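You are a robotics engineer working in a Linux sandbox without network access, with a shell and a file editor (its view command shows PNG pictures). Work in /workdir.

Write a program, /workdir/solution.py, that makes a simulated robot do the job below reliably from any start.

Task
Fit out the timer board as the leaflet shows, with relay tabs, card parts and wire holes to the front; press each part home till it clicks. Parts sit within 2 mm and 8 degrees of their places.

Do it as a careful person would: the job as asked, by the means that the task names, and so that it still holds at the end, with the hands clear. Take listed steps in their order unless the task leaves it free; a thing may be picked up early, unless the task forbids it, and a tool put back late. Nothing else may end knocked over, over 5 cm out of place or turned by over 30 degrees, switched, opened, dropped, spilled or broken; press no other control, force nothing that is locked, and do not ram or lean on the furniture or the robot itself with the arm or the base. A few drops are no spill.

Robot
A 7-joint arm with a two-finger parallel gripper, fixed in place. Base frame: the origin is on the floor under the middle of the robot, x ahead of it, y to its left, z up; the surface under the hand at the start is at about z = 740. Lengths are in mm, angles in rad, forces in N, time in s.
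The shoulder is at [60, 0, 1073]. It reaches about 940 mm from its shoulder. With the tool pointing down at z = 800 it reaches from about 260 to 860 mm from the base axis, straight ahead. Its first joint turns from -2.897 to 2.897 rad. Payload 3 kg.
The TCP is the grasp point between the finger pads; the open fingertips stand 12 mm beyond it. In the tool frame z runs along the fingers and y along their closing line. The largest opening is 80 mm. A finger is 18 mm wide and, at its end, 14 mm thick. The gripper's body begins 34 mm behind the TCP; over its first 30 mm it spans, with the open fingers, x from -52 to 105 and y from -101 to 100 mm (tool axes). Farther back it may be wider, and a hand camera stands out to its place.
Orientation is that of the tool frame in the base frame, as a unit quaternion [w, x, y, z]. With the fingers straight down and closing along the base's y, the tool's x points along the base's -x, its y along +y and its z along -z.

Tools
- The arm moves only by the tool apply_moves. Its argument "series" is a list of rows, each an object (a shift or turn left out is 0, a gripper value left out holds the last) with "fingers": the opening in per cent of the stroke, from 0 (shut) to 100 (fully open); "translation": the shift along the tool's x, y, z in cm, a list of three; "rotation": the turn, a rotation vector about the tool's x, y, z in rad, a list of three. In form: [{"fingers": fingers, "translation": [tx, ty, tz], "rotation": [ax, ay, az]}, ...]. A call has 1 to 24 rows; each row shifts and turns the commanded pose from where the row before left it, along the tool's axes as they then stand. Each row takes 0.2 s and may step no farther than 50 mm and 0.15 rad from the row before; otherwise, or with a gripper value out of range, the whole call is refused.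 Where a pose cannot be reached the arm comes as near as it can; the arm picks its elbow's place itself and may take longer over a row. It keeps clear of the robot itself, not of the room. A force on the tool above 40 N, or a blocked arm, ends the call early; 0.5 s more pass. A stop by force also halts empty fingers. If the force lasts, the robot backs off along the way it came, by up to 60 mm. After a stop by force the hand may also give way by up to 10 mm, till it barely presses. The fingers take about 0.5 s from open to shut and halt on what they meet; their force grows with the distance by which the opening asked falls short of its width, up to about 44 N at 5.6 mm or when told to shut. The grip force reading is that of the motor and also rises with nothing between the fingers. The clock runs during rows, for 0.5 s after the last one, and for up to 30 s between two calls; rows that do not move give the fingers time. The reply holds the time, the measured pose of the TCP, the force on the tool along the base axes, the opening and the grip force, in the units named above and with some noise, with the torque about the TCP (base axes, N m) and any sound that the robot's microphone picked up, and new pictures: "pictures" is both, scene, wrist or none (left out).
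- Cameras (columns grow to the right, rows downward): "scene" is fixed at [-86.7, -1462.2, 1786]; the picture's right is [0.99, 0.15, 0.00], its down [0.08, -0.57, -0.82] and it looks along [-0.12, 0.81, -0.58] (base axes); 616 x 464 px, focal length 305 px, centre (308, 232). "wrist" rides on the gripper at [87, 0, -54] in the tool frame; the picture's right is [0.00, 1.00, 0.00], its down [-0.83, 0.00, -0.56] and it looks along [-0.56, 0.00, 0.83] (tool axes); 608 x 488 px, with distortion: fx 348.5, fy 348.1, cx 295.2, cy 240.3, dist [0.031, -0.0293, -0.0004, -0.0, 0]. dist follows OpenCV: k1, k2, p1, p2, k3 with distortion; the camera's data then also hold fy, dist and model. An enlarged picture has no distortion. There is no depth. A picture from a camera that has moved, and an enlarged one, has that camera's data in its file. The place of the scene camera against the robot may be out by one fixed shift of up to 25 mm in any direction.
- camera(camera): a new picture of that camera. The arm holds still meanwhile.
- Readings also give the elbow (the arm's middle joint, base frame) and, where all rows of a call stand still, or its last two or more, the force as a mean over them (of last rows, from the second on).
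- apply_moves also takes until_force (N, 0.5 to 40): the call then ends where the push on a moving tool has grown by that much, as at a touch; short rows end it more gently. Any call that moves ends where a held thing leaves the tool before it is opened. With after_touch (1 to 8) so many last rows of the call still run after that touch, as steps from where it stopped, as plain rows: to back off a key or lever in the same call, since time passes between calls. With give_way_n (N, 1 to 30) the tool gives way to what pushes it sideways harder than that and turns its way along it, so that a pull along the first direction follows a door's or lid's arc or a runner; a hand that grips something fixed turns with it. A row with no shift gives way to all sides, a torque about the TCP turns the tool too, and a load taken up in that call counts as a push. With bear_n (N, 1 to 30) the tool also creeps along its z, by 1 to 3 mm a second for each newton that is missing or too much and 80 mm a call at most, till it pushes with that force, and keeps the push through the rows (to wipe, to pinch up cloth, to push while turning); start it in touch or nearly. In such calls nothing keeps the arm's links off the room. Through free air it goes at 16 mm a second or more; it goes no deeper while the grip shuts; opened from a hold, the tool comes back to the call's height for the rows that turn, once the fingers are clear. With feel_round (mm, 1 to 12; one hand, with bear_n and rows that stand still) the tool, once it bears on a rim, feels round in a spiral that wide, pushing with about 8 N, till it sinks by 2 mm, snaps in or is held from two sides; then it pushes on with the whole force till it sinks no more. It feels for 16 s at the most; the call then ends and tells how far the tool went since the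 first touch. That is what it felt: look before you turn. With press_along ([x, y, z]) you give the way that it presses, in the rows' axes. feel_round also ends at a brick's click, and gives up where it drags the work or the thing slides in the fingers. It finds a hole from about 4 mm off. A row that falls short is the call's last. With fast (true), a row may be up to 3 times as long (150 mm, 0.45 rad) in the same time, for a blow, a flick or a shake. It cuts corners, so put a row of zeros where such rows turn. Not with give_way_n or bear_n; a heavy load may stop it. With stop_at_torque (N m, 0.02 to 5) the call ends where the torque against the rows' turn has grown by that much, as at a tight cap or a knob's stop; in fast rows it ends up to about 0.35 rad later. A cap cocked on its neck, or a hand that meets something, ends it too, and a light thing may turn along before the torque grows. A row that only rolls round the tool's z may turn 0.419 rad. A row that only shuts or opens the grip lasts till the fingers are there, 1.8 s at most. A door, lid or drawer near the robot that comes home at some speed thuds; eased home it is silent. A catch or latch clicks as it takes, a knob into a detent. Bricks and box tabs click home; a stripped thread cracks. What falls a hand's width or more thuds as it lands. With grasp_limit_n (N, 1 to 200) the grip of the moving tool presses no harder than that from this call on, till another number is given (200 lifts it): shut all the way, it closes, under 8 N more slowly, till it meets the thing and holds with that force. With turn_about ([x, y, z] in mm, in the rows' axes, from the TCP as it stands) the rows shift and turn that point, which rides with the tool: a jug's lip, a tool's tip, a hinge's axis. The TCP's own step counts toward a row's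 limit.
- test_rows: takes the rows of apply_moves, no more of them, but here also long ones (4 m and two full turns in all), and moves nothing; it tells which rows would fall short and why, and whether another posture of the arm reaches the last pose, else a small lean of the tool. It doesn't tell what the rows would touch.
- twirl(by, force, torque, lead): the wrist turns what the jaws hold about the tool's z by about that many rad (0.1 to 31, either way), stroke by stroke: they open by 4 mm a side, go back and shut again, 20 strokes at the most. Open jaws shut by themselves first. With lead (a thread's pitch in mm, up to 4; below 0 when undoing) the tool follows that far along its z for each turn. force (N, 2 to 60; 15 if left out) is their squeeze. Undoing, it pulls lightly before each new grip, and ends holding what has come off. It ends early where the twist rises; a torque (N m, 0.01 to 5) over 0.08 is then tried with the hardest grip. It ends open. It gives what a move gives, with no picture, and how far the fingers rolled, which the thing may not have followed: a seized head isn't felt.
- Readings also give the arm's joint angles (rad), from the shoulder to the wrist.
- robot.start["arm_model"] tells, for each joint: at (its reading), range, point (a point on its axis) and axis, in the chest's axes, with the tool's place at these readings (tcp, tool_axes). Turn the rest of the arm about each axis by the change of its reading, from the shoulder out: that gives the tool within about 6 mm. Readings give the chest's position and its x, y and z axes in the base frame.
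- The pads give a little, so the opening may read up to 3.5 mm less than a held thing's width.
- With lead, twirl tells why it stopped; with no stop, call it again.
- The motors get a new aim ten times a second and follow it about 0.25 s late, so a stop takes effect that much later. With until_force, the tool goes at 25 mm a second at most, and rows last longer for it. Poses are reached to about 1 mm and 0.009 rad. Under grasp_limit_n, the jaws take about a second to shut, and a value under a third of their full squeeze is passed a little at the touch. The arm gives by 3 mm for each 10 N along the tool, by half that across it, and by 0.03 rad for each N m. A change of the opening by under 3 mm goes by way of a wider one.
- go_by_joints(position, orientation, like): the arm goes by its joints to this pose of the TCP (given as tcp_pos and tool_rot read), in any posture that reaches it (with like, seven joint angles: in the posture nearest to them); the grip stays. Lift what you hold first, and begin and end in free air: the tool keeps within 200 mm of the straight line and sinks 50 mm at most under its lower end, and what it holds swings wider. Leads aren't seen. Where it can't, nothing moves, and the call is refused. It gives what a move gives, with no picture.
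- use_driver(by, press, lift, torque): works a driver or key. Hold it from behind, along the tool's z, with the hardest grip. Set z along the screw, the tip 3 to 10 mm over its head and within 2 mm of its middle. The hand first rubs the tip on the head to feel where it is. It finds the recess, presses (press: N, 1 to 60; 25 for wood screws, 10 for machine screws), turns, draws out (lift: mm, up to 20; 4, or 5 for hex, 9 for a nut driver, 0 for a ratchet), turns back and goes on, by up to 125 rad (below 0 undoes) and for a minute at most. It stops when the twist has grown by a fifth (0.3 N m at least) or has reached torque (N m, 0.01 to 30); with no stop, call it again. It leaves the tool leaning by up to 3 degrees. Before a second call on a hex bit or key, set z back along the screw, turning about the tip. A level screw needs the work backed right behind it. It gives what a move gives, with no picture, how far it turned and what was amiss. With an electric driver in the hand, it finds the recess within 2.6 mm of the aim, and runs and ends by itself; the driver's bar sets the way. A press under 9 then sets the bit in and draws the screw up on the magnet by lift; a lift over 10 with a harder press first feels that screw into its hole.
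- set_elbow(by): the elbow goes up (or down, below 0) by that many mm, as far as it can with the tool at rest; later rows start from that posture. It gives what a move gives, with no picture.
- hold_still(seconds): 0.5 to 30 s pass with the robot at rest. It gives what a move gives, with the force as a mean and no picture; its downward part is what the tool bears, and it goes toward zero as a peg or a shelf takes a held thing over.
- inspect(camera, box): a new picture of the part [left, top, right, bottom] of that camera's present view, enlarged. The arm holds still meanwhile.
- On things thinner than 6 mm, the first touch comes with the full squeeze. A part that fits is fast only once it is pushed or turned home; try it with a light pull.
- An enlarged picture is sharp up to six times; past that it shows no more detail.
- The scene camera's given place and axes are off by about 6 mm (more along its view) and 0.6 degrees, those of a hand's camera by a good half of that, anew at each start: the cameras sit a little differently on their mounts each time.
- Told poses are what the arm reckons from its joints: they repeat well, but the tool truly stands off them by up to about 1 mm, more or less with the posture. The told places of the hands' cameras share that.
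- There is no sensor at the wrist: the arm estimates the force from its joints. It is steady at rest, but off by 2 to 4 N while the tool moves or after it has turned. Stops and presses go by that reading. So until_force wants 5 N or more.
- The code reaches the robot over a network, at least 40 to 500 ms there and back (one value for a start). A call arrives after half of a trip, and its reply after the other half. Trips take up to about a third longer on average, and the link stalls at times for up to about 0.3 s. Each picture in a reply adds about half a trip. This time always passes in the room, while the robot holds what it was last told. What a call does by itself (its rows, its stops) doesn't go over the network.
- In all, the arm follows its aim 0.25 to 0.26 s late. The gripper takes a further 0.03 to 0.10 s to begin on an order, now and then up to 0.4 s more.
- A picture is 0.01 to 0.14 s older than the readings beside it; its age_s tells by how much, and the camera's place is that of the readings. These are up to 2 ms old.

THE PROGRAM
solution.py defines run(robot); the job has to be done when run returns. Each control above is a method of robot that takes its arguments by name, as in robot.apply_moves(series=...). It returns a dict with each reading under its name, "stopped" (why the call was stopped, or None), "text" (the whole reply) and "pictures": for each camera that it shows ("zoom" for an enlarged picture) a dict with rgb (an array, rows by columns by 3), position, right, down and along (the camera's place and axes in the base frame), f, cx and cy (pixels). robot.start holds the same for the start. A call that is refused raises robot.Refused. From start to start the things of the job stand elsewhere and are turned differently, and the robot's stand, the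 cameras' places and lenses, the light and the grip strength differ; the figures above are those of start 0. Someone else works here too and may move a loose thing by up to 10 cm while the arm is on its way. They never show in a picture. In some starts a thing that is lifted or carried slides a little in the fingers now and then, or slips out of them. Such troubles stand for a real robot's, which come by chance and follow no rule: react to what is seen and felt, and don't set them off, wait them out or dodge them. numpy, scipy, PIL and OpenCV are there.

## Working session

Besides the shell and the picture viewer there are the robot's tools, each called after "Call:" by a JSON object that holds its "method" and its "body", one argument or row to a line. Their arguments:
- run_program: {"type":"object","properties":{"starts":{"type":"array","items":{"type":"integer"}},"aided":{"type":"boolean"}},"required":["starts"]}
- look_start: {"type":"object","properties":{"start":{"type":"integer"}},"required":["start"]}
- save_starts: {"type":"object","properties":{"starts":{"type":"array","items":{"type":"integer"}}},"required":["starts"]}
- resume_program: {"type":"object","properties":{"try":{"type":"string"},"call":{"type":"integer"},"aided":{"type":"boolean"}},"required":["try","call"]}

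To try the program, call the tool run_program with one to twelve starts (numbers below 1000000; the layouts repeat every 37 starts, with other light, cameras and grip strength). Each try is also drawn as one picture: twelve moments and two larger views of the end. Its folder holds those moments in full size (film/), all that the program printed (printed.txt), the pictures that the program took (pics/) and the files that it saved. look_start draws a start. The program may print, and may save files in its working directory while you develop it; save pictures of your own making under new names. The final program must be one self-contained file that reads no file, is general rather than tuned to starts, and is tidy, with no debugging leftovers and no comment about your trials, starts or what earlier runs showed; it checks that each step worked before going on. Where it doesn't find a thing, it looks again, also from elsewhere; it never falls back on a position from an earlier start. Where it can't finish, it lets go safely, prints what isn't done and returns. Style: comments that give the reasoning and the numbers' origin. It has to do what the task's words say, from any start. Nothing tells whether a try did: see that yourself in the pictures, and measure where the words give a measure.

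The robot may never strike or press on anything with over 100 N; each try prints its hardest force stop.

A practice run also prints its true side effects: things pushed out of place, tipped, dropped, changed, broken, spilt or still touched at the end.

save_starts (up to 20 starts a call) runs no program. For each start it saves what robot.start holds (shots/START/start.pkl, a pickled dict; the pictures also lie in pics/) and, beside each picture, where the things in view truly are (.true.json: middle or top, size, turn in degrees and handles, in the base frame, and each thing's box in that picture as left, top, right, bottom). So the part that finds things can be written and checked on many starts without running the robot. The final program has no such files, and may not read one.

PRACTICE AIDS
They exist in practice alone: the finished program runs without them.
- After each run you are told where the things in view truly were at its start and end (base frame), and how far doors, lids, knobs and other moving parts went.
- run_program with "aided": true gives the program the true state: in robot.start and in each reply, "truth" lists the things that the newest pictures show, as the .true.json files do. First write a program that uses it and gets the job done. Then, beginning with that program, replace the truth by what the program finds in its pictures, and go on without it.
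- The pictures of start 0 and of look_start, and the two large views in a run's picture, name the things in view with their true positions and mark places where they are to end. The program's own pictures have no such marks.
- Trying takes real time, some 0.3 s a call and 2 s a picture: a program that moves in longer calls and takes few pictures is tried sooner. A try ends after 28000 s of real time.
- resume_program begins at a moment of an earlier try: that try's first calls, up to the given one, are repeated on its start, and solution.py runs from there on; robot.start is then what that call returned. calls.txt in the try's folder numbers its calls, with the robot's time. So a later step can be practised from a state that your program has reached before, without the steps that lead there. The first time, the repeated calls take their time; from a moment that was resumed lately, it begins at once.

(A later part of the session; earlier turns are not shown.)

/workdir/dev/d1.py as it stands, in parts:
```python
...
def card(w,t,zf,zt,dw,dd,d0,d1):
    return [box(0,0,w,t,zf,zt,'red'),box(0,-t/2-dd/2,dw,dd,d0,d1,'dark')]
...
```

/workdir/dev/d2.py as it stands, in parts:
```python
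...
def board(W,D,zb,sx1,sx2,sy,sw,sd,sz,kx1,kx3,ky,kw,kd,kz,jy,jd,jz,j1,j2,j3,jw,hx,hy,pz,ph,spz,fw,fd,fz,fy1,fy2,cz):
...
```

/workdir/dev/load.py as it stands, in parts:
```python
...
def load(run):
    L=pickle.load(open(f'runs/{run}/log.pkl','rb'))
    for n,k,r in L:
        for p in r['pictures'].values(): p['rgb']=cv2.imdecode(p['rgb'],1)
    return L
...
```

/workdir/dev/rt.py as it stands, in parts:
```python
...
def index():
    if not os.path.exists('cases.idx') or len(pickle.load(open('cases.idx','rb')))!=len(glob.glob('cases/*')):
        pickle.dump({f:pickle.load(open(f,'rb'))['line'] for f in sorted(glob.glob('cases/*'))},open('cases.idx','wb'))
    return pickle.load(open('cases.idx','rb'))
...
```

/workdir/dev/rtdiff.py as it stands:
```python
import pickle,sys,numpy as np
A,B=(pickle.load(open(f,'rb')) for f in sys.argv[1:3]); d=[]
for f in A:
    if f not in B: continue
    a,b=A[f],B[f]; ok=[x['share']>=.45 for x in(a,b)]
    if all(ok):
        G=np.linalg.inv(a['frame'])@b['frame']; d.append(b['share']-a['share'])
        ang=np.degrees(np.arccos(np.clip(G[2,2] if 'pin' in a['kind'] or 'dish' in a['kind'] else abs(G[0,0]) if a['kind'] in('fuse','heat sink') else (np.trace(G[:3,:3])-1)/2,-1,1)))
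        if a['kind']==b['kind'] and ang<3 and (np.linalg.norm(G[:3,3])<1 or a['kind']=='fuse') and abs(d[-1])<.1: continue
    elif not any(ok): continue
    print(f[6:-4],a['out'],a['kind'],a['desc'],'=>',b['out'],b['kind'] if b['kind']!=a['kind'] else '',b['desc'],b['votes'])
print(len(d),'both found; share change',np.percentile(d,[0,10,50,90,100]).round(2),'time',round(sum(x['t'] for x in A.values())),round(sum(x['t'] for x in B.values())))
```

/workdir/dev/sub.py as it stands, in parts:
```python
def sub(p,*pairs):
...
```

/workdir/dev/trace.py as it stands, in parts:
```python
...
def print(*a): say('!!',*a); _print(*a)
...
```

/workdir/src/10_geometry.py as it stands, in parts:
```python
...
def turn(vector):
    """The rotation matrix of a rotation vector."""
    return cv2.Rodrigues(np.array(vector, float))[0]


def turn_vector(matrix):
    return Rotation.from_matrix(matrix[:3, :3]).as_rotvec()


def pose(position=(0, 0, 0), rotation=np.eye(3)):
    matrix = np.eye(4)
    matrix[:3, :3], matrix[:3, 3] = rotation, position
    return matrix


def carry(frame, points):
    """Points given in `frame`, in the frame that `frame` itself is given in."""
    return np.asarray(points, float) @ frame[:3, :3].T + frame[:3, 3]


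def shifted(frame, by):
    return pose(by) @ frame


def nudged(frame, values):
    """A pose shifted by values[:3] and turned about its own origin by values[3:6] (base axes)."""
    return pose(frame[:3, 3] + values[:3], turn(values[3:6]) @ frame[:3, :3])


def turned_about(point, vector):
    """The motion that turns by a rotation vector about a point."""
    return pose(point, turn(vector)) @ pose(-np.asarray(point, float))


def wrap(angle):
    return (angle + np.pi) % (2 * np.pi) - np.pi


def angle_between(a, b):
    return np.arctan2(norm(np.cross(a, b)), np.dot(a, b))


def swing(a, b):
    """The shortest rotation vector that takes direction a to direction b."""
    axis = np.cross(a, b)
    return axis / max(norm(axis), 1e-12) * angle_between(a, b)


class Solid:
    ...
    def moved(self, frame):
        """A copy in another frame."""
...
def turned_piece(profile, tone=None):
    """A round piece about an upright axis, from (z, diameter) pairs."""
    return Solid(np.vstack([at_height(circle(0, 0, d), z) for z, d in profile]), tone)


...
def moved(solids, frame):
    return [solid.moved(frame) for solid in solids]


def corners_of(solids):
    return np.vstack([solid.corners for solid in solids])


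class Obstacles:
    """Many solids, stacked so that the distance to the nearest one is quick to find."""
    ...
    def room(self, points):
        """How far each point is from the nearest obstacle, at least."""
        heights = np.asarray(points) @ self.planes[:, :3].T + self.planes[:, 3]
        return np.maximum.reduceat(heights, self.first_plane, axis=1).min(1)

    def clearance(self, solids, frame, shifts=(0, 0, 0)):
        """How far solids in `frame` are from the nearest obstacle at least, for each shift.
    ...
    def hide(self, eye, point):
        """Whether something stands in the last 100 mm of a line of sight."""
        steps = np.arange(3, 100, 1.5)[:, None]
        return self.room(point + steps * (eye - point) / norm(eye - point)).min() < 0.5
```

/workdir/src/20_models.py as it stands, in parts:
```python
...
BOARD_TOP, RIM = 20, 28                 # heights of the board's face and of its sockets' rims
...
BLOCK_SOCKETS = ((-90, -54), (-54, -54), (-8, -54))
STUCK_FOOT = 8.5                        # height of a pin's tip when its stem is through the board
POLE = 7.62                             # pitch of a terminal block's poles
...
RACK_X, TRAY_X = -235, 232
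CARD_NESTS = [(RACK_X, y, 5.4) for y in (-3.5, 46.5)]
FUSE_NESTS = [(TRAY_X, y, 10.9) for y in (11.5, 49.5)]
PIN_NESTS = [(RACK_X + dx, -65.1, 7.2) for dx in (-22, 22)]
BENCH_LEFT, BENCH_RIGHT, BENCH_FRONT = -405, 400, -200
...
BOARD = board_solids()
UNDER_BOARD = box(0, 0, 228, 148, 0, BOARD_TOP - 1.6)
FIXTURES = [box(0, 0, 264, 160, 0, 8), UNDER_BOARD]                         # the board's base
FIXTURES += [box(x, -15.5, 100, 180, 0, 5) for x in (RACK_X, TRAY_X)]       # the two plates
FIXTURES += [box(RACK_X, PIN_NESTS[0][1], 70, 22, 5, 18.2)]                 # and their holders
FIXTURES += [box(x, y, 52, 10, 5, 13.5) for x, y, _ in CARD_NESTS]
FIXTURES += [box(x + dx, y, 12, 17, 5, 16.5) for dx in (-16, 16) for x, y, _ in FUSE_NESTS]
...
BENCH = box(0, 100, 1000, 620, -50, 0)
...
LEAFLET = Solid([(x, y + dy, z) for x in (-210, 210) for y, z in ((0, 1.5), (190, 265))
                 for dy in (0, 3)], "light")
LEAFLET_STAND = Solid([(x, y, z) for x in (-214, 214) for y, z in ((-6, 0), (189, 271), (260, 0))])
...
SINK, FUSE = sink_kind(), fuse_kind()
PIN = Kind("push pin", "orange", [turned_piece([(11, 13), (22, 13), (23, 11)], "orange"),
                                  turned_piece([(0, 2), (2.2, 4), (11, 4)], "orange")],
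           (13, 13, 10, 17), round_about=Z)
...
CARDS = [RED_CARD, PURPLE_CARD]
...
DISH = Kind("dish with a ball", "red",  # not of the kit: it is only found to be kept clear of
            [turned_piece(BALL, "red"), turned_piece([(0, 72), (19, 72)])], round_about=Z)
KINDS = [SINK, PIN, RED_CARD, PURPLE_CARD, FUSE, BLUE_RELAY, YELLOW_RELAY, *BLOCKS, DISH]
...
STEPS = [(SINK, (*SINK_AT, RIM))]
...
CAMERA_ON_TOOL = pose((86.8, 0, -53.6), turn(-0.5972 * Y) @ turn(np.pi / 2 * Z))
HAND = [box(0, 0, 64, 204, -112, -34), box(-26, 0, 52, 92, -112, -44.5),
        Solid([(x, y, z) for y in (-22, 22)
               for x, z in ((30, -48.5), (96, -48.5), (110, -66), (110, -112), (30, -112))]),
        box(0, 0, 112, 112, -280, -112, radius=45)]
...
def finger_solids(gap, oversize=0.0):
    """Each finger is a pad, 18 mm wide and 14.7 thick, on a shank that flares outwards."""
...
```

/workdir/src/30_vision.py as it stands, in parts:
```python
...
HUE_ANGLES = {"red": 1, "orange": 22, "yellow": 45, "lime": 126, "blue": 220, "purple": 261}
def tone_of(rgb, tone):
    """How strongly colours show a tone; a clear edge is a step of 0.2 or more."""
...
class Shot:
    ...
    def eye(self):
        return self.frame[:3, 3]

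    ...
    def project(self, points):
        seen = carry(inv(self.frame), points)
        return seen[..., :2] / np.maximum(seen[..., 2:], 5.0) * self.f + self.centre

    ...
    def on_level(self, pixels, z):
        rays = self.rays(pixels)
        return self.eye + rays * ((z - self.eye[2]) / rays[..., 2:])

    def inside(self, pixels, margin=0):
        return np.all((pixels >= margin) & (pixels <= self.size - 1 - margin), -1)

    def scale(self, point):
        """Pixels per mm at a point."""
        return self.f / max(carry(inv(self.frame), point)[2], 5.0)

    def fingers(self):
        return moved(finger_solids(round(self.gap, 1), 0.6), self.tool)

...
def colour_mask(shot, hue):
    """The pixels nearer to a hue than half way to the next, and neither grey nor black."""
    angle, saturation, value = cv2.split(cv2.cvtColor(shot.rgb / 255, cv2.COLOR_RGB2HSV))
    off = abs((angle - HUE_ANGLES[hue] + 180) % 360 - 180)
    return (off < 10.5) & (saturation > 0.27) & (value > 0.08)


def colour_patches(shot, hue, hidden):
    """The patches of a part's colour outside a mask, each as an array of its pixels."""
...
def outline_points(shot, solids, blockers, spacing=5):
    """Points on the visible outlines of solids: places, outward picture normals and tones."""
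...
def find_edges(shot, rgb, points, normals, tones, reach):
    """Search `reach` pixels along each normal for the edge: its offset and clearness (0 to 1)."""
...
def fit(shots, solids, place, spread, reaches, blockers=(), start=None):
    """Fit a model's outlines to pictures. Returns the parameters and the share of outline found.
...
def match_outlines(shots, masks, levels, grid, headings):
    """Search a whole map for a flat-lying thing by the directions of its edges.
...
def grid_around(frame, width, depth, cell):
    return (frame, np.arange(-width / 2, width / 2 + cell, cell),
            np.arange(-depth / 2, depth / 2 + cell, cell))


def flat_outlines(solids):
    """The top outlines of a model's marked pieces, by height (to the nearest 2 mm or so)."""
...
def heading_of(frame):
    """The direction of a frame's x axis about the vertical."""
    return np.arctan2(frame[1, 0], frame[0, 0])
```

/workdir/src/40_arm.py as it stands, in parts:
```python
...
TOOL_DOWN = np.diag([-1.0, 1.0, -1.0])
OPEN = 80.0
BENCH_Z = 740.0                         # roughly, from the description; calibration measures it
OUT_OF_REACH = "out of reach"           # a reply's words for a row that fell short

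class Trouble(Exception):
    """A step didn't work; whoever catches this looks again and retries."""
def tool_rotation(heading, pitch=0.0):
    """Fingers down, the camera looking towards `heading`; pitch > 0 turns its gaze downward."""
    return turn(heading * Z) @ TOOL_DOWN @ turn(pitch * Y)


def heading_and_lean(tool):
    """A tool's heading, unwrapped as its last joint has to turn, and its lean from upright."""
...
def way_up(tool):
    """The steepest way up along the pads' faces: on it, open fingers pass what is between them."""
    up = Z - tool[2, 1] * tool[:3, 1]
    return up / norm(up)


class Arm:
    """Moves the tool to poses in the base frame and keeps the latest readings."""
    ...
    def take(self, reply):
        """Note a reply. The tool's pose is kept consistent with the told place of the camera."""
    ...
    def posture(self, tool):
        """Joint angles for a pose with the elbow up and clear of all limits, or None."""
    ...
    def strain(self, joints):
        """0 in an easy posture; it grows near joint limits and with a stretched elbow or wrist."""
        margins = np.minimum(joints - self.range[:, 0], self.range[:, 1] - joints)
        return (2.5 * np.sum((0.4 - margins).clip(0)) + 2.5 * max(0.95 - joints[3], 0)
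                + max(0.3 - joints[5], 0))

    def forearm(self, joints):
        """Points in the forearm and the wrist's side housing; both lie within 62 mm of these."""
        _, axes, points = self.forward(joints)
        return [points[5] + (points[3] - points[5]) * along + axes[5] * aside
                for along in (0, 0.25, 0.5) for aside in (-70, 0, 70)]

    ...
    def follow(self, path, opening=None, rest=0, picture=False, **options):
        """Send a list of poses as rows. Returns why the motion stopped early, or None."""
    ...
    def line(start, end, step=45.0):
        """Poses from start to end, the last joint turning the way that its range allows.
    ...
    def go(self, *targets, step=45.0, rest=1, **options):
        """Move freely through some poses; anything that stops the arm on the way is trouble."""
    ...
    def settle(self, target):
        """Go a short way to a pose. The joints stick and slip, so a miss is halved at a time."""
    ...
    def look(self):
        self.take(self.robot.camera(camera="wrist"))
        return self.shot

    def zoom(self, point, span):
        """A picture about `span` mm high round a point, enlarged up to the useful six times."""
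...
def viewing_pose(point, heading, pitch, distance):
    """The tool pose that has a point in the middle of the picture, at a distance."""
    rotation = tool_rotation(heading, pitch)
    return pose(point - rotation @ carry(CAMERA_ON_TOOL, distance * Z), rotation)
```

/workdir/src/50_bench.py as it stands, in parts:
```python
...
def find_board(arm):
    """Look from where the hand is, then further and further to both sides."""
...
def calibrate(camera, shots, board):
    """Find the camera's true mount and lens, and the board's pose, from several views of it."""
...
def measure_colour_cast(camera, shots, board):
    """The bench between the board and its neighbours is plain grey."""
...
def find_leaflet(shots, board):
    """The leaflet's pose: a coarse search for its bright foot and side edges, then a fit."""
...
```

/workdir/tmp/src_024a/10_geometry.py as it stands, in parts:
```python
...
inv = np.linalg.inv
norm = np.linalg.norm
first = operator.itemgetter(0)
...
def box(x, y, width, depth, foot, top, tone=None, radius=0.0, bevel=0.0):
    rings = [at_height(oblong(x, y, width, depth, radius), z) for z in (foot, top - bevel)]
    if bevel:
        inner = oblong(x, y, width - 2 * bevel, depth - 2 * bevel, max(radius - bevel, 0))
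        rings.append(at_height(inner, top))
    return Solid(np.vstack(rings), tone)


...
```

```bash
cd /workdir && cat > src/60_scene.py <<'E'


# ---------------------------------------------------------------------------------------------
# The scene: what is where, moving through it, and finding the parts in it
# ---------------------------------------------------------------------------------------------
# The six ways to rest on a face, upright first; those at every heading; and any turn at all.
ATTITUDES = [turn(np.pi / 2 * axis) for axis in (0 * X, X, -X, Y, -Y, 2 * X)]
RESTING = np.array([turn(yaw * Z) @ face for face in ATTITUDES
                    for yaw in np.radians(np.arange(0, 360, 10))])
ASKEW = Rotation.random(3000, random_state=1).as_matrix()
# Shares of a part's outline found (see `fit`): well over chance, and past all doubt.
FOUND, SURE = 0.45, 0.62


class Part:
    """A thing at a pose. `stays_free`: fitting the parts before it won't wall it in."""

    def __init__(self, kind, frame):
        self.kind, self.frame = kind, frame
        self.seated, self.stays_free = False, False

    @property
    def solids(self):
        return moved(self.kind.solids, self.frame)

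    @property
    def middle(self):
        return carry(self.frame, self.kind.middle)


def levelled(kind, frame):
    """Of a round part's equal poses, the one whose y axis is level."""
    if kind.round_about is None:
        return frame
    axis = frame[:3, :3] @ kind.round_about
    across = np.cross(Z, axis)
    if norm(across) < 0.05:
        return frame
    spin = swing(frame[:3, 1], across * np.sign(across @ frame[:3, 1] or 1))
    return turned_about(carry(frame, kind.middle), spin) @ frame


def refine(shots, kind, frame, spread, reaches, blockers):
    """Fit a part's pose, from a guess and how far off (three shifts, three turns) that may be."""
    centred, back = frame @ pose(kind.middle), pose(-kind.middle)
    values, share = fit(shots, kind.solids, lambda v, _: nudged(centred, v) @ back, spread,
                        reaches, blockers)
    return share, nudged(centred, values) @ back


def markings_seen(shots, kind, frame, blockers):
    """Votes for a pose: each point of a marking or dark foot that shows is for it, else against."""
    votes, solids = 0, moved(kind.solids, frame)
    for shot in shots:
        points, normals, tones = outline_points(shot, solids, shot.fingers() + blockers)
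        step = 0.8 * shot.scale(frame[:3, 3])
        columns, rows = np.int32((shot.project(points) + step * normals).clip(0, shot.size - 1)).T
        on_colour = colour_mask(shot, kind.hue)[rows, columns]
        marked = np.char.startswith(tones, "not") & on_colour | (tones == "dark")
        if marked.any():
            edges = find_edges(shot, shot.rgb, points[marked], normals[marked], tones[marked], step)
            votes += np.sum(edges[1] - 0.3)
    return votes


def triangulate(shots, pixels):
    """The point nearest to one ray of each shot."""
    rays = [shot.rays(pixel) for shot, pixel in zip(shots, pixels)]
    across = [np.eye(3) - np.outer(ray, ray) / (ray @ ray) for ray in rays]
    return np.linalg.solve(sum(across), sum(a @ shot.eye for a, shot in zip(across, shots)))


def silhouette_guesses(shots, patches, kinds, rotations, count):
    """The kinds and poses whose silhouettes reach as far as the patches do, in 16 directions."""
    centre = triangulate(shots, [patch.mean(0) for patch in patches])
    compass = np.array([(np.cos(a), np.sin(a)) for a in np.arange(16) * np.pi / 8])
    walls, heights = [], []             # planes through the eye that touch a patch
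    for shot, patch in zip(shots, patches):
        reach = ((patch - shot.centre) @ compass.T).max(0) + 0.5
        normals = np.c_[compass, -reach / shot.f] @ shot.frame[:3, :3].T
        walls.append(normals / norm(normals, axis=1, keepdims=True))
        heights.append(walls[-1] @ (shot.eye - centre))
    walls, heights, guesses = np.vstack(walls), np.concatenate(heights), []
    for kind in kinds:
        coloured = [solid for solid in kind.solids if solid.tone == kind.hue]
        corners = corners_of(coloured) - kind.middle
        gaps = heights - np.array([(walls @ rotation @ corners.T).max(1) for rotation in rotations])
        weights = np.ones_like(gaps)
        for _ in range(4):              # reweighted, as glare or a neighbour may hide one side
            shifts = np.linalg.solve(np.einsum("rw,wi,wj->rij", weights, walls, walls),
                                     ((weights * gaps) @ walls)[..., None])[..., 0]
            misses = gaps - shifts @ walls.T
            weights = 1 / (1 + misses ** 2)
        # Upright wins a tie; the ball in the dish can't show which way up the dish is.
        tipped = (10 if kind is DISH else 0.02) * (1 - rotations[:, 2, 2])
        scores = np.log1p(misses ** 2).mean(1) + tipped
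        guesses += [(score, kind, pose(centre + shift, rotation) @ pose(-kind.middle))
                    for score, shift, rotation in zip(scores, shifts, rotations)]
    chosen = []                         # the best that differ from each other by 25 degrees or so
    for _, kind, frame in sorted(guesses, key=first):
        axes = np.eye(3) if kind.round_about is None else kind.round_about
        if all(kind is not other or norm((frame - known)[:3, :3] @ axes) > 0.6
               for other, known in chosen):
            chosen.append((kind, frame))
            if len(chosen) == count:
                break
    return chosen


class Scene:
    def __init__(self, arm):
        self.arm, self.parts = arm, []
        self.held, self.in_hand = None, None    # the part in the fingers, and its pose in the tool
        self.mishaps = []                       # tool poses at which something went wrong
        self.board, self.leaflet = find_board(arm), None

    # -- what is where

    def solids(self, without=()):
        solids = moved(BOARD + FIXTURES + [BENCH], self.board)
        if self.leaflet is not None:
            solids.append(LEAFLET_STAND.moved(self.leaflet))
        for part in self.parts:
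            if part is not self.held and part not in without:
                solids += part.solids
        return solids

    def obstacles(self, without=()):
        return Obstacles(self.solids(without))

    def around(self, point, without=()):
        """What may hide something near a point."""
        return self.obstacles(without).near(point, 70).solids

    def on_bench(self, point):
        x, y, _ = carry(inv(self.board), point)
        return BENCH_LEFT - 10 < x < BENCH_RIGHT + 10 and BENCH_FRONT - 10 < y < 280

    def loose(self, kind=None):
        """The parts of the kit, or of one kind, that aren't home yet."""
        return [part for part in self.parts
                if part.kind.hold and not part.seated and kind in (None, part.kind)]

    def is_stuck(self, part):
        """Whether a part is a pin with its stem through the board itself."""
        x, y, z = carry(inv(self.board), part.frame[:3, 3])
        through = abs(x) < 117 and abs(y) < 77 and z < BOARD_TOP - 6
        return part.kind is PIN and through and part.frame[2, 2] > 0.9

    def missing(self, kind):
        wanted = sum(step[0] is kind for step in STEPS)
        return wanted > sum(part.kind is kind for part in self.parts)

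    # -- moving

    def travel(self, target, **options):
        """Up, across and down to a pose, as low as leaves room round the hand and its load."""
        arm, obstacles, bench = self.arm, self.obstacles(), self.board[2, 3]
        hand = HAND + finger_solids(round(max(arm.gap, options.get("opening", 0))))
        if self.held:
            hand = hand + moved(self.held.kind.solids, self.in_hand)
        corners = corners_of(hand)
        if abs(arm.reply["joint angles"][2]) > 0.55:        # the elbow has sagged to one side
            arm.take(arm.robot.set_elbow(by=200))

        def over_bench(tool):
            return carry(tool, corners)[:, 2].min() - bench

        # 55 mm passes over any loose part, also one that has been moved since it was seen.
        for floor in (55, 85, 120, 160, 210, 280):
            path = [shifted(tool, max(floor - over_bench(tool), 0) * Z)
                    for tool in [arm.aim] + arm.line(arm.aim, target, 20)]
            height = max(tool[2, 3] for tool in path[1:-1] or path) if floor > 55 else 0
            ends = [shifted(tool, max(height - tool[2, 3], 0) * Z) for tool in (path[0], path[-1])]
            if all(obstacles.clearance(hand, tool) > 10 and over_bench(tool) > 50
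                   for tool in arm.line(*ends, 20)):
                break
        # Repeating a bend makes the arm pause there, where it would otherwise cut it.
        bends = [tool for end, goal in zip(ends, (arm.aim, target)) for tool in
                 ([end, end] if end[2, 3] > goal[2, 3] + 1 else [end])]
        # A load goes at 100 mm/s, so that it doesn't fly far if it slips.
        arm.go(*bends, target, step=20 if self.held else 45, **options)

    def viewpoints(self, point, headings, pitches, distance):
        """For each heading that allows it, a pose with a free sight of a point."""
        obstacles = self.obstacles([part for part in self.parts if norm(part.middle - point) < 12])
        above = point + np.arange(4, 60, 2)[:, None] * Z
        sight = above[np.argmax(obstacles.room(above) > 1)]         # the point may lie in a socket
        for heading in headings:
            for pitch in pitches:
                tool = viewing_pose(point, heading, pitch, distance)
                joints = self.arm.posture(tool)
                if (joints is not None and self.arm.strain(joints) < 0.6
                        and obstacles.clearance(HAND + finger_solids(OPEN), tool) > 15
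                        and not obstacles.hide(carry(tool, CAMERA_ON_TOOL[:3, 3]), sight)):
                    yield heading, tool
                    break

    def look_at(self, spot, heading, pitch, distance):
        """A picture of a spot (board frame) from about a heading (0: from the front), or None."""
        headings = heading_of(self.board) + np.pi / 2 + heading + np.array([0, 0.3, -0.3])
        pitches = pitch - np.array([0, 0.25, 0.5, 0.7])
        for _, tool in self.viewpoints(carry(self.board, spot), headings, pitches, distance):
            self.travel(tool, picture=True)
            return self.arm.shot
        return None

    # -- finding things

    def get_bearings(self):
        """Find the leaflet, calibrate the camera on the board, and find what lies about."""
        shots = self.survey(0)
        measure_colour_cast(self.arm.camera, shots, self.board)
        self.leaflet = find_leaflet(shots, self.board)
        # Only views that differ in both heading and pitch tell the mount's shift from its turn.
        views = ((-1.3, 0.35, 230), (-0.7, -0.1, 220), (0, 0.5, 210), (0, -0.3, 230),
                 (0.7, 0.1, 195), (1.5, 0.35, 230))
        close = [shot for shot in (self.look_at((0, -5, 35), *view) for view in views) if shot]
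        self.board = calibrate(self.arm.camera, shots + close, self.board)
        self.leaflet = find_leaflet(shots, self.board)
        self.take_stock(shots)

    def survey(self, attempt):
        """Three pictures that cover the bench; each attempt sees it from another side."""
        sides = ((10, 0, 0.35), (-20, 1.3, 0.3), (60, 0, 0.1), (-20, -1.2, 0.3))
        y, heading, pitch = sides[attempt % len(sides)]
        shots = [self.look_at((x, y, 35), heading, pitch, 390) for x in (-270, 0, 270)]
        return [shot for shot in shots if shot]

    def known(self, shot, hue):
        """The mask of all that is known to show a colour, and of the fingers."""
        solids = [solid for part in self.parts if part.kind.hue == hue for solid in part.solids]
        if hue == "lime":
            solids += moved([box(*socket, poles * POLE + 3, 13, BOARD_TOP, RIM)
                             for poles, socket in enumerate(BLOCK_SOCKETS, 2)], self.board)
        hidden = shot.cover(solids, int(2 + 1.5 * shot.scale(self.board[:3, 3])))
        printed = LEAFLET.moved(self.leaflet @ pose((0, 12, 10)))   # its foot is left blank
        hidden |= shot.cover(shot.fingers() + [printed], 3)
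        if hue in ("orange", "yellow"):  # the board stands on brass pillars
            below, face = moved([UNDER_BOARD, BOARD[0]], self.board)
            hidden |= shot.cover([below]) & ~shot.cover([face])
        return hidden

    def take_stock(self, shots):
        """Examine all that survey pictures show and the scene doesn't hold yet."""
        tried = []
        for shot, hue in itertools.product(shots, HUE_ANGLES):
            hidden = self.known(shot, hue)
            if hue in ("lime", "yellow"):   # what the relay sockets' gold and green blur to
                hidden |= shot.cover(moved(BOARD[3:6], self.board))
            for patch in sorted(colour_patches(shot, hue, hidden), key=len, reverse=True):
                spot = shot.on_level(patch.mean(0), self.board[2, 3] + 22)
                area = len(patch) / shot.scale(spot) ** 2   # a pin, the smallest, shows 130 mm^2
                explained = self.known(shot, hue)[patch[:, 1], patch[:, 0]].mean() > 0.5
                again = any(hue == other and norm(spot - place) < 20 for other, place in tried)
                if (area > 50 and self.on_bench(spot) and shot.inside(patch, 2).all()
                        and not explained and not again):
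                    tried.append((hue, spot))
                    self.examine(spot, [kind for kind in KINDS if kind.hue == hue])
        for kind in (FUSE, SINK):
            for spot in self.metal_spots(shots, kind):
                if self.missing(kind) and all(norm(part.middle - spot) > 15 for part in self.parts):
                    self.examine(spot, [kind])

    def metal_spots(self, shots, kind):
        """Where to look for a part without a colour: the six oddest spots, 30 mm apart or more."""
        if kind is FUSE:                # twice over, as a look at one nest may find the other fuse
            yield from carry(self.board, np.array(FUSE_NESTS * 2) + kind.middle)
        if not self.missing(kind):
            return
        peaks, tried = [], []
        for shot in shots:
            blur = kind.size / 7 * shot.scale(self.board[:3, 3])
            odd = cv2.GaussianBlur(self.oddness(shot), (0, 0), blur)
            tops = (odd > 0.06) & (odd == cv2.dilate(odd, np.ones((25, 25))))
            peaks += [(odd[row, column], shot.on_level((column, row), self.board[2, 3] + 15))
                      for row, column in np.argwhere(tops)]
        for _, spot in sorted(peaks, key=first, reverse=True):
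            if len(tried) < 6 and all(norm(spot - other) > 30 for other in tried):
                tried.append(spot)
                yield spot

    def oddness(self, shot):
        """A picture of what nothing known explains: edges on plain faces, and grey on the board."""
        def cover(solids, grow=0):
            return shot.cover(moved(solids, self.board), grow)

        width, depth = BENCH_RIGHT - BENCH_LEFT - 16, 64 - 2 * BENCH_FRONT
        bench = box((BENCH_LEFT + BENCH_RIGHT) / 2, 40, width, depth, -1, 0)
        on_bench = [solid for solid in FIXTURES[:4]]
        unlabelled = [box(x, -15.5, 90, 146, 4, 5) for x in (RACK_X, TRAY_X)]
        plain = cover([bench]) & ~cover(on_bench, 5) | cover(unlabelled)
        things = [solid for solid in BOARD[1:] + FIXTURES if solid.corners[:, 2].min() > 0]
        things = moved(things, self.board) + [LEAFLET_STAND.moved(self.leaflet)] + shot.fingers()
        things += [solid for part in self.parts for solid in part.solids]
        rgb = shot.rgb
        light = tone_of(rgb, "light")
        slope = np.hypot(cv2.Sobel(light, -1, 1, 0), cv2.Sobel(light, -1, 0, 1))
        edges = (slope / 0.25 - 0.4).clip(0, 1)     # under 0.1 it is only the camera's grain
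        # Grey counts half, as glare on the board looks the same.
        grey = (tone_of(rgb, "green") < 0.06) & cover([box(0, 0, 220, 140, 19, 20)])
        return np.float32(edges * plain * ~shot.cover(things, 5)
                          + 0.5 * grey * ~shot.cover(things, 1))

    def examine(self, spot, kinds):
        """Look closely at a spot from two to four sides, and add the part there to the scene."""
        hue, best, used, shots, patches = kinds[0].hue, (0, None, None), [], [], []
        span = 50 + max(kind.size for kind in kinds) * 0.9
        now = heading_and_lean(self.arm.aim)[0]
        headings = sorted(np.arange(16) * np.pi / 8, key=lambda heading: abs(wrap(heading - now)))
        views = dict(self.viewpoints(spot, headings, (0.1, -0.2, 0.4, -0.4), 210))
        for _ in range(4):
            # Over 60 degrees from the view before, the two fix the part's depth well.
            heading = next((h for h in views if all(abs(wrap(h - old)) > 1.1 for old in used[-1:])
                            and all(abs(wrap(h - old)) > 0.5 for old in used)), None)
            if heading is None:
                break
            used.append(heading)
            self.travel(views[heading])
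            shot = self.arm.zoom(spot, span)
            if hue:
                near = [patch for patch in colour_patches(shot, hue, self.known(shot, hue))
                        if len(patch) / shot.scale(spot) ** 2 > 35]
                if not near and not shots and len(used) > 1:
                    break
                if not near:
                    continue
                patches.append(min(near, key=lambda p: norm(p.mean(0) - shot.project(spot))))
            shots.append(shot)
            if len(shots) > 1:
                best = max(best, self.recognise(shots[-2:], patches[-2:], spot, kinds), key=first)
                if best[0] > SURE or best[0] < 0.3 and not hue:
                    break
        share, kind, frame = best
        if share < FOUND:
            return None
        part = Part(kind, levelled(kind, frame))
        if self.is_stuck(part):             # the board holds it upright, its head flat on it
            x, y, _ = carry(inv(self.board) @ frame, PIN.hold[3] * Z)
            part.frame = self.board @ pose((x, y, STUCK_FOOT))
        self.parts = [other for other in self.parts
                      if other.seated or norm(other.middle - part.middle) > 8] + [part]
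        return part

    def recognise(self, shots, patches, spot, kinds):
        """The best match to two close pictures: its share of outline found, its kind, its pose."""
        blockers, best = self.around(spot), (0, None, None)
        supports = Obstacles(blockers)

        def match(kind, frame, spread, reaches):
            share, frame = refine(shots, kind, frame, spread, reaches, blockers)
            return share * (2 if kind is DISH else 1), kind, frame  # gloss blurs half the ball

        def judge(kind, frame):
            """The votes and the share for a pose, less what speaks against it."""
            share, _, frame = match(kind, frame, [1, 1, 1, 0.1, 0.1, 0.1], (1, 0.6, 0.4, 0.4))
            corners = carry(frame, kind.corners)
            amiss = max(supports.room(corners).min(), self.board[2, 3] - corners[:, 2].min(),
                        -supports.clearance(kind.solids[:1], frame))
            share -= 0.3 * np.clip((amiss - 2) / 3, 0, 1)           # afloat, or sunk in something
            # Upright wins a tie. The sink's other sides are so plain that chance matches much.
            share -= {FUSE: 0, SINK: 0.12}.get(kind, 0.04) * min(1 - frame[2, 2], 1)
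            markings = markings_seen(shots, kind, frame, blockers) if kind.hue else 0
            return 50 * share + markings, share, frame

        for rotations in (RESTING, ASKEW):
            if patches:
                guesses = silhouette_guesses(shots, patches, kinds, rotations, 8)
            else:
                guesses = self.outline_guesses(shots, spot, kinds[0], rotations is ASKEW)
            rough = [match(kind, frame, [2, 2, 2, 0.15, 0.15, 0.15], (2.5, 1.2, 0.6))
                     for kind, frame in guesses]
            for _, kind, frame in sorted(rough, key=first, reverse=True)[:3]:
                # Flipped, a part has the same outline: its markings tell which way round it is.
                ways = [judge(kind, frame @ flip) for flip in kind.flips]
                (votes, share, frame), *others = sorted(ways, key=first, reverse=True)
                if others and votes < others[0][0] + 8 and frame[2, 2] > 0.5:
                    share = min(share, FOUND + 0.1 * share)         # undecided: look again
                best = max(best, (share, kind, frame), key=first)
            if best[0] > SURE:
                break
        return best

    def outline_guesses(self, shots, spot, kind, askew):
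        """Poses that match a metal part's outlines, at the heights that it may rest on."""
        guesses, others = [], [solid for part in self.parts for solid in part.solids]
        area = turned_piece([(-10, kind.size + 25), (10, kind.size + 25)]).moved(pose(spot))
        masks = [~shot.cover(shot.fingers() + others, 4) & shot.cover([area]) for shot in shots]
        # The second pass takes in the board's levels, and a sink on its side or on its fins.
        ways = [(0, level) for level in ((15, 20, 25, 30) if askew else (0, 5, 10))]
        ways += itertools.product((1, 5), (0, 5, 22, 30) if askew and kind is SINK else ())
        for number, level in ways:
            rest = pose(rotation=ATTITUDES[number]) @ pose(-kind.middle)
            rest[2, 3] -= carry(rest, kind.corners)[:, 2].min()
            floor = pose((*spot[:2], self.board[2, 3] + level))
            grid = grid_around(floor, kind.size + 40, kind.size + 40, 0.8)
            _, place = match_outlines(shots, masks, flat_outlines(moved(kind.solids, rest)), grid,
                                      np.radians(np.arange(0, 360 if number == 1 else 180, 4)))
            guesses.append((kind, place @ rest))
            # A tilted sink can pass for a level one, with each fin taken for the next.
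            if kind is SINK and number == 0:
                guesses += [(kind, place @ rest @ turned_about(height * Z, tilt * axis))
                            for height, axis in ((0, X), (26, X), (13, Y)) for tilt in (-0.2, 0.2)]
        return guesses
E
cat > /tmp/e.py <<'E'
exec(open('/workdir/dev/sub.py').read())
sub('20_models.py',
('''FIXTURES = [box(0, 0, 264, 160, 0, 8), UNDER_BOARD]                         # the board's base
FIXTURES += [box(x, -15.5, 100, 180, 0, 5) for x in (RACK_X, TRAY_X)]       # the two plates
FIXTURES += [box(RACK_X, PIN_NESTS[0][1], 70, 22, 5, 18.2)]                 # and their holders
''','''BASES = [box(0, 0, 264, 160, 0, 8), UNDER_BOARD]
BASES += [box(x, -15.5, 100, 180, 0, 5) for x in (RACK_X, TRAY_X)]
FIXTURES = BASES + [box(RACK_X, PIN_NESTS[0][1], 70, 22, 5, 18.2)]          # and the nests
'''))
sub('60_scene.py',('''        on_bench = [solid for solid in FIXTURES[:4]]
''',''),('~cover(on_bench, 5)','~cover(BASES, 5)'))
E
./py /tmp/e.py; awk 'length>100 {print FILENAME":"FNR": "$0}' src/[1-6]*.py; grep -rn "printed_or_fingers\|\.force\b" dev/*.py | head
```

```text
dev/exp1.py:51:        held=inv(arm.tool)@P; print('grip',s,arm.gap,arm.reply['grip_force'],'err',(arm.tool-tool)[:3,3],arm.force)
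dev/exp1.py:61:        f0=arm.force; rows=[]; arm.sounds=''
dev/exp1.py:64:            d=(inv(B)@arm.tool)[:3,3]-(inv(B)@goal)[:3,3]; f=arm.force-f0
dev/exp2.py:11:        t=arm.tool; print(th,'z',round(t[2,3]-740,1),'tilt',np.degrees(angle_between(t[:3,2],-Z)).round(1),'F',arm.force,arm.reply['torque'],bool(s),'q',np.array(arm.reply['joint angles']),'mine',arm.posture(lo))
dev/exp3.py:4:    def rep(tag): print(tag,carry(inv(B),arm.tool[:3,3]),arm.force@B[:3,:3],arm.gap,arm.sounds,arm.reply['stopped'] or '')
```

```bash
cd /workdir && cat > src/70_plan.py <<'E'


# ---------------------------------------------------------------------------------------------
# Planning how to hold a part. All sockets leave room only for fingers in front of and behind the
# part. Where it can't be taken that way, or doesn't stand upright, it is first set down elsewhere.
# Costs only rank the ways: they grow with the hand's lean, tight room and a shallow grip.
# ---------------------------------------------------------------------------------------------
PLAY = 6.0                              # how much wider than the part the fingers open
STEEPEST = np.radians(61)               # the hand's lean at which it meets the bench
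REGRASP = 2.5                           # the cost of setting a part down; an easy grip costs 0.5
CARRY = 0.001                           # the cost of each mm that it is carried on a detour
ROUGH = 1.5                             # the least cost of a rough grip
QUARTER_TURNS = [turn(quarter * np.pi / 2 * Z) for quarter in range(4)]


class Grip:
    """A way to hold a part: the tool's pose in the part's frame, and the width between the pads.

    In a `rough` grip the pads meet no faces squarely, so the part may turn as they close.
    A shallow one is tried `deeper` (mm) than planned: the fingertips then rest on what is below.
    """

    def __init__(self, tool, width, cost=0.0, rough=False, deeper=0.0):
        self.tool, self.width, self.cost, self.rough, self.deeper = tool, width, cost, rough, deeper
        self.opening = min(width + PLAY, OPEN)


def grip_shifts(asides, backs):
    """Shifts of the tool from the middle of the piece held, and their costs.

    The fingertips pass that middle by 12 mm less `back`: the deeper, the safer. Off the pads'
    middle (`aside`), a grip gets past a neighbour, or keeps a leaning hand off the bench.
    """
    shifts = np.array([(aside, 0, -back) for aside in asides for back in backs])
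    return shifts, 0.03 * (shifts[:, 0] ** 2 + (shifts[:, 2] + 6) ** 2)


@functools.cache
def grips_of(kind, every):
    """The usual grips (from above, across the depth), or all. Those turned alike are adjacent."""
    quarters = (0,) if kind.round_about is not None else (0, 1, 2, 3) if every else (0, 2)
    pitches = range(-180, 180, 5) if every else range(-30, 31, 10)
    shifts, costs = grip_shifts((0, -1.2, 1.2, -2.5, 2.5, -5, 5, -7.5, 7.5) if every else (0,),
                                (6, 8, 9.5, 10.5, 12, 14, 15.5) if every else (6, 8, 9.5))
    grips, itself, steps = [], Obstacles(kind.solids), np.linspace(-0.5, 0.5, 11)
    for quarter, pitch in itertools.product(quarters, pitches):
        rotation = tool_rotation(quarter * np.pi / 2, np.radians(pitch))
        centred, width = pose(kind.hold[3] * Z, rotation), kind.hold[1 - quarter % 2]
        clear = itself.clearance(HAND + finger_solids(width + PLAY), centred, shifts) > 1
        # Some of the face (of a round part: its line of contact) must lie 1.5 mm inside the pad.
        along = np.cross(Z, rotation[:, 1]) * kind.hold[quarter % 2] * (kind is not PIN)
        face = np.array([u * along + v * kind.hold[2] * Z for u in steps for v in steps]) @ rotation
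        pinched = np.any(np.all(abs(face - shifts[:, None] - 2.5 * Z) < (7.6, 1, 8.1), 2), 1)
        grips += [Grip(centred @ pose(shift), width, cost, deeper=2 * (cost > 2))
                  for shift, cost in zip(shifts[clear & pinched], costs[clear & pinched])]
    if every and kind is SINK:          # on its fins it can only be turned by the ends of its base
        for side, pitch in itertools.product((-1, 1), range(-180, 180, 15)):
            centred = pose(1.9 * Z, tool_rotation(side * np.pi / 2, np.radians(pitch)))
            grips += [Grip(centred @ pose(-back * Z), 76, 0.3) for back in (4, 7)]
    return grips + (skimming_grips(kind) if every and kind in CARDS else [])


def skimming_grips(card):
    """Pinches of the side edges of a card that lies flat, the fingertips down at its lower face."""
    grips = []
    for quarter, side, pitch in itertools.product((1, 3), (-1, 1), (30, 45, 60, 90)):
        rotation = tool_rotation(quarter * np.pi / 2, np.radians(side * pitch))
        down = np.sign(rotation[1, 2]) * Y
        lowest = rotation @ (9 * np.sign(round(rotation[:, 0] @ down, 2)), 0, 12)
        grips += [Grip(pose(height * Z + depth * down - lowest, rotation), card.hold[0],
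                       2 + 0.02 * abs(height - 28) - 0.2 * depth, deeper=3 - depth)
                  for height in (20, 28, 36, 44) for depth in (0.3, -0.5, -1.3)]
    return grips


def rough_grips(part):
    """Pinches of a part as it lies, at any heading and lean: of its body, else of all of it."""
    centre, itself = carry(part.frame, part.kind.hold[3] * Z), Obstacles(part.solids)
    axes, grips = np.vstack([part.frame[:3, :3].T, -part.frame[:3, :3].T]), []
    shifts, costs = grip_shifts((0, -4, 4), (6, 8, 10))
    for angles in itertools.product(range(0, 360, 15), range(-50, 51, 10), range(-30, 31, 10)):
        heading, pitch, roll = np.radians(angles)
        rotation = tool_rotation(heading, pitch) @ turn(roll * X)
        skew = min(angle_between(rotation[:, 1], axis) for axis in axes)
        for corners in (itself.solids[0].corners, itself.corners):
            across = (corners - centre) @ rotation[:, 1]
            width = round(np.ptp(across))
            centred = pose(centre + rotation[:, 1] * (across.max() + across.min()) / 2, rotation)
            clear = itself.clearance(finger_solids(width + PLAY), centred, shifts) > 1
            if clear.any() and width + PLAY <= OPEN:
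                grips += [Grip(inv(part.frame) @ centred @ pose(shift), width,
                               ROUGH + cost + 1.5 * skew, rough=True)
                          for shift, cost in zip(shifts[clear], costs[clear])]
                break
    return grips


class Station:
    """A pose that a part rests in: each grip's cost there (inf: impossible), and for which twin.

    With `exact`, no twins are tried. Where the part can't be lifted at once, `routes` tells for a
    grip which way it is slid first.
    """

    def __init__(self, scene, obstacles, kind, frame, grips, exact=False):
        arm = scene.arm
        self.costs, self.frames = np.full(len(grips), np.inf), np.zeros((len(grips), 4, 4))
        self.routes = {}
        middle = carry(frame, kind.middle)
        by_fingers, by_hand = obstacles.near(middle, 75), obstacles.near(middle, 280)
        for _, group in itertools.groupby(range(len(grips)),
                                          key=lambda number: grips[number].tool[:3, :3].tobytes()):
            group = np.array(list(group))
            base = grips[group[0]]
            shifts = carry(inv(base.tool), [grips[number].tool[:3, 3] for number in group])
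            for twin in [np.eye(4)] if base.rough or exact else kind.twins:
                tool = frame @ twin @ base.tool
                lean, roll = np.arccos(np.clip(-tool[2, 2], -1, 1)), abs(tool[2, 1])
                if lean > STEEPEST or roll > 0.55:
                    continue
                # The fingers need the room that a pose may be off by, the body a little more.
                fingers = by_fingers.clearance(finger_solids(base.opening), tool, shifts)
                if fingers.max() < 0.4:
                    continue
                body = by_hand.clearance(HAND, tool, shifts)
                tight = (1 - fingers / 3).clip(0) + 1.5 * (1 - body / 12).clip(0)
                costs = np.where((fingers < 0.4) | (body < 2), np.inf, 1.2 * lean + 3 * roll + tight)
                joints = arm.posture(tool) if np.any(costs < self.costs[group]) else None
                if joints is not None and obstacles.room(arm.forearm(joints)).min() > 62:
                    eye = carry(tool, CAMERA_ON_TOOL[:3, 3]) + 25 * Z
                    costs += arm.strain(joints) + 0.6 * by_fingers.hide(eye, middle + 4 * Z)
                    # What failed here before (within about 20 degrees and 25 mm) is tried last.
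                    costs += sum(norm((tool - mishap)[:3] * (1, 1, 1, 0.02)) < 0.5
                                 for mishap in scene.mishaps)
                    better = costs < self.costs[group]
                    self.costs[group[better]] = costs[better]
                    self.frames[group[better]] = frame @ twin


def route_off_board(obstacles, board, pin, tool):
    """The roomiest short way to slide a pin past the board's edge, held by an upright tool.

    `pin` and `tool` are in the board's frame. Returns the effort (mm) and the shifts on the way.
    """
    xs, ys = pin[0] + np.arange(-250, 251), pin[1] + np.arange(-170, 171)
    xs, ys = xs[abs(xs) < 130], ys[abs(ys) < 90]    # ends where the head is well past the edge
    boxes = np.array([(corners.min(0), corners.max(0)) for corners in
                      (carry(inv(board), solid.corners) for solid in obstacles.solids)])

    def room(offset, half, above):
        """Round a rectangle that rides with the pin, to all that stands higher than a level."""
        low, high = boxes[boxes[:, 1, 2] > above, :, :2].transpose(1, 2, 0)
        dx, dy = (np.maximum(low[k] - at[:, None], at[:, None] - high[k]) - half[k]
                  for k, at in enumerate((xs + offset[0], ys + offset[1])))
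        return np.hypot(dx.clip(0), dy.clip(0)[:, None]).min(2).ravel()

    shifts = np.stack(np.broadcast_arrays(xs - pin[0], ys[:, None] - pin[1], 0), -1).reshape(-1, 3)
    away = norm(shifts, axis=1)
    head = room((0, 0), (0, 0), BOARD_TOP + 0.5) - 6.5
    head += (max(1 - head[away.argmin()], 2) - 0.3 * away).clip(0)      # it may start in touch
    pads = room(tool[:2, 3] - pin[:2], abs(tool[:2, :2]) @ (9, 21.2), tool[2, 3] - 12.4)
    free = np.minimum(head, pads)
    effort = np.where(free > 0.3, 1 + 6 / (free.clip(0) + 0.5) ** 2, np.inf)
    steps = {1: 1, len(xs): 1, len(xs) - 1: 2 ** 0.5, len(xs) + 1: 2 ** 0.5}    # to each neighbour
    graph = sparse.diags([length * (effort[k:] + effort[:-k]) / 2 for k, length in steps.items()],
                         list(steps))
    efforts, before = dijkstra(graph, directed=False, indices=away.argmin(),
                               return_predecessors=True)
    rim = np.flatnonzero(np.pad(np.zeros((len(ys) - 2, len(xs) - 2)), 1, constant_values=1))
    cells = [rim[efforts[rim].argmin()]]
    while before[cells[-1]] >= 0:
        cells.append(before[cells[-1]])
    return efforts[cells[0]], shifts[cells[::-1]]


def sliding_station(scene, obstacles, pin, grips):
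    """The station of a stuck pin. Its barb keeps it from being lifted, but not from sliding.

    The lanes between the sockets run along the board's axes, so the fingers are held along those.
    """
    station, ways = Station(scene, obstacles, PIN, pin.frame, grips, exact=True), []
    station.costs[:] = np.inf
    upright = [number for number, grip in enumerate(grips) if grip.tool[2, 2] < -0.999]
    spot = carry(inv(scene.board), pin.frame[:3, 3])
    for yaw in QUARTER_TURNS:
        frame = scene.board @ pose(spot, yaw)
        costs = Station(scene, obstacles, PIN, frame, [grips[n] for n in upright], exact=True).costs
        ways += [(cost + grips[number].cost, number, frame)
                 for cost, number in zip(costs, upright) if cost < np.inf]
    best = np.inf
    for cost, number, frame in sorted(ways, key=first):
        if cost + 0.7 > best:
            break
        grip, tool = grips[number], frame @ grips[number].tool
        effort, shifts = route_off_board(obstacles, scene.board, spot, inv(scene.board) @ tool)
        shifts, hand = shifts @ scene.board[:3, :3].T, HAND + finger_solids(grip.width)
        if (cost + effort / 100 < best and scene.arm.posture(shifted(tool, shifts[-1])) is not None
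                and obstacles.clearance(hand, tool, shifts @ tool[:3, :3]).min() > 0):
            best = cost + effort / 100
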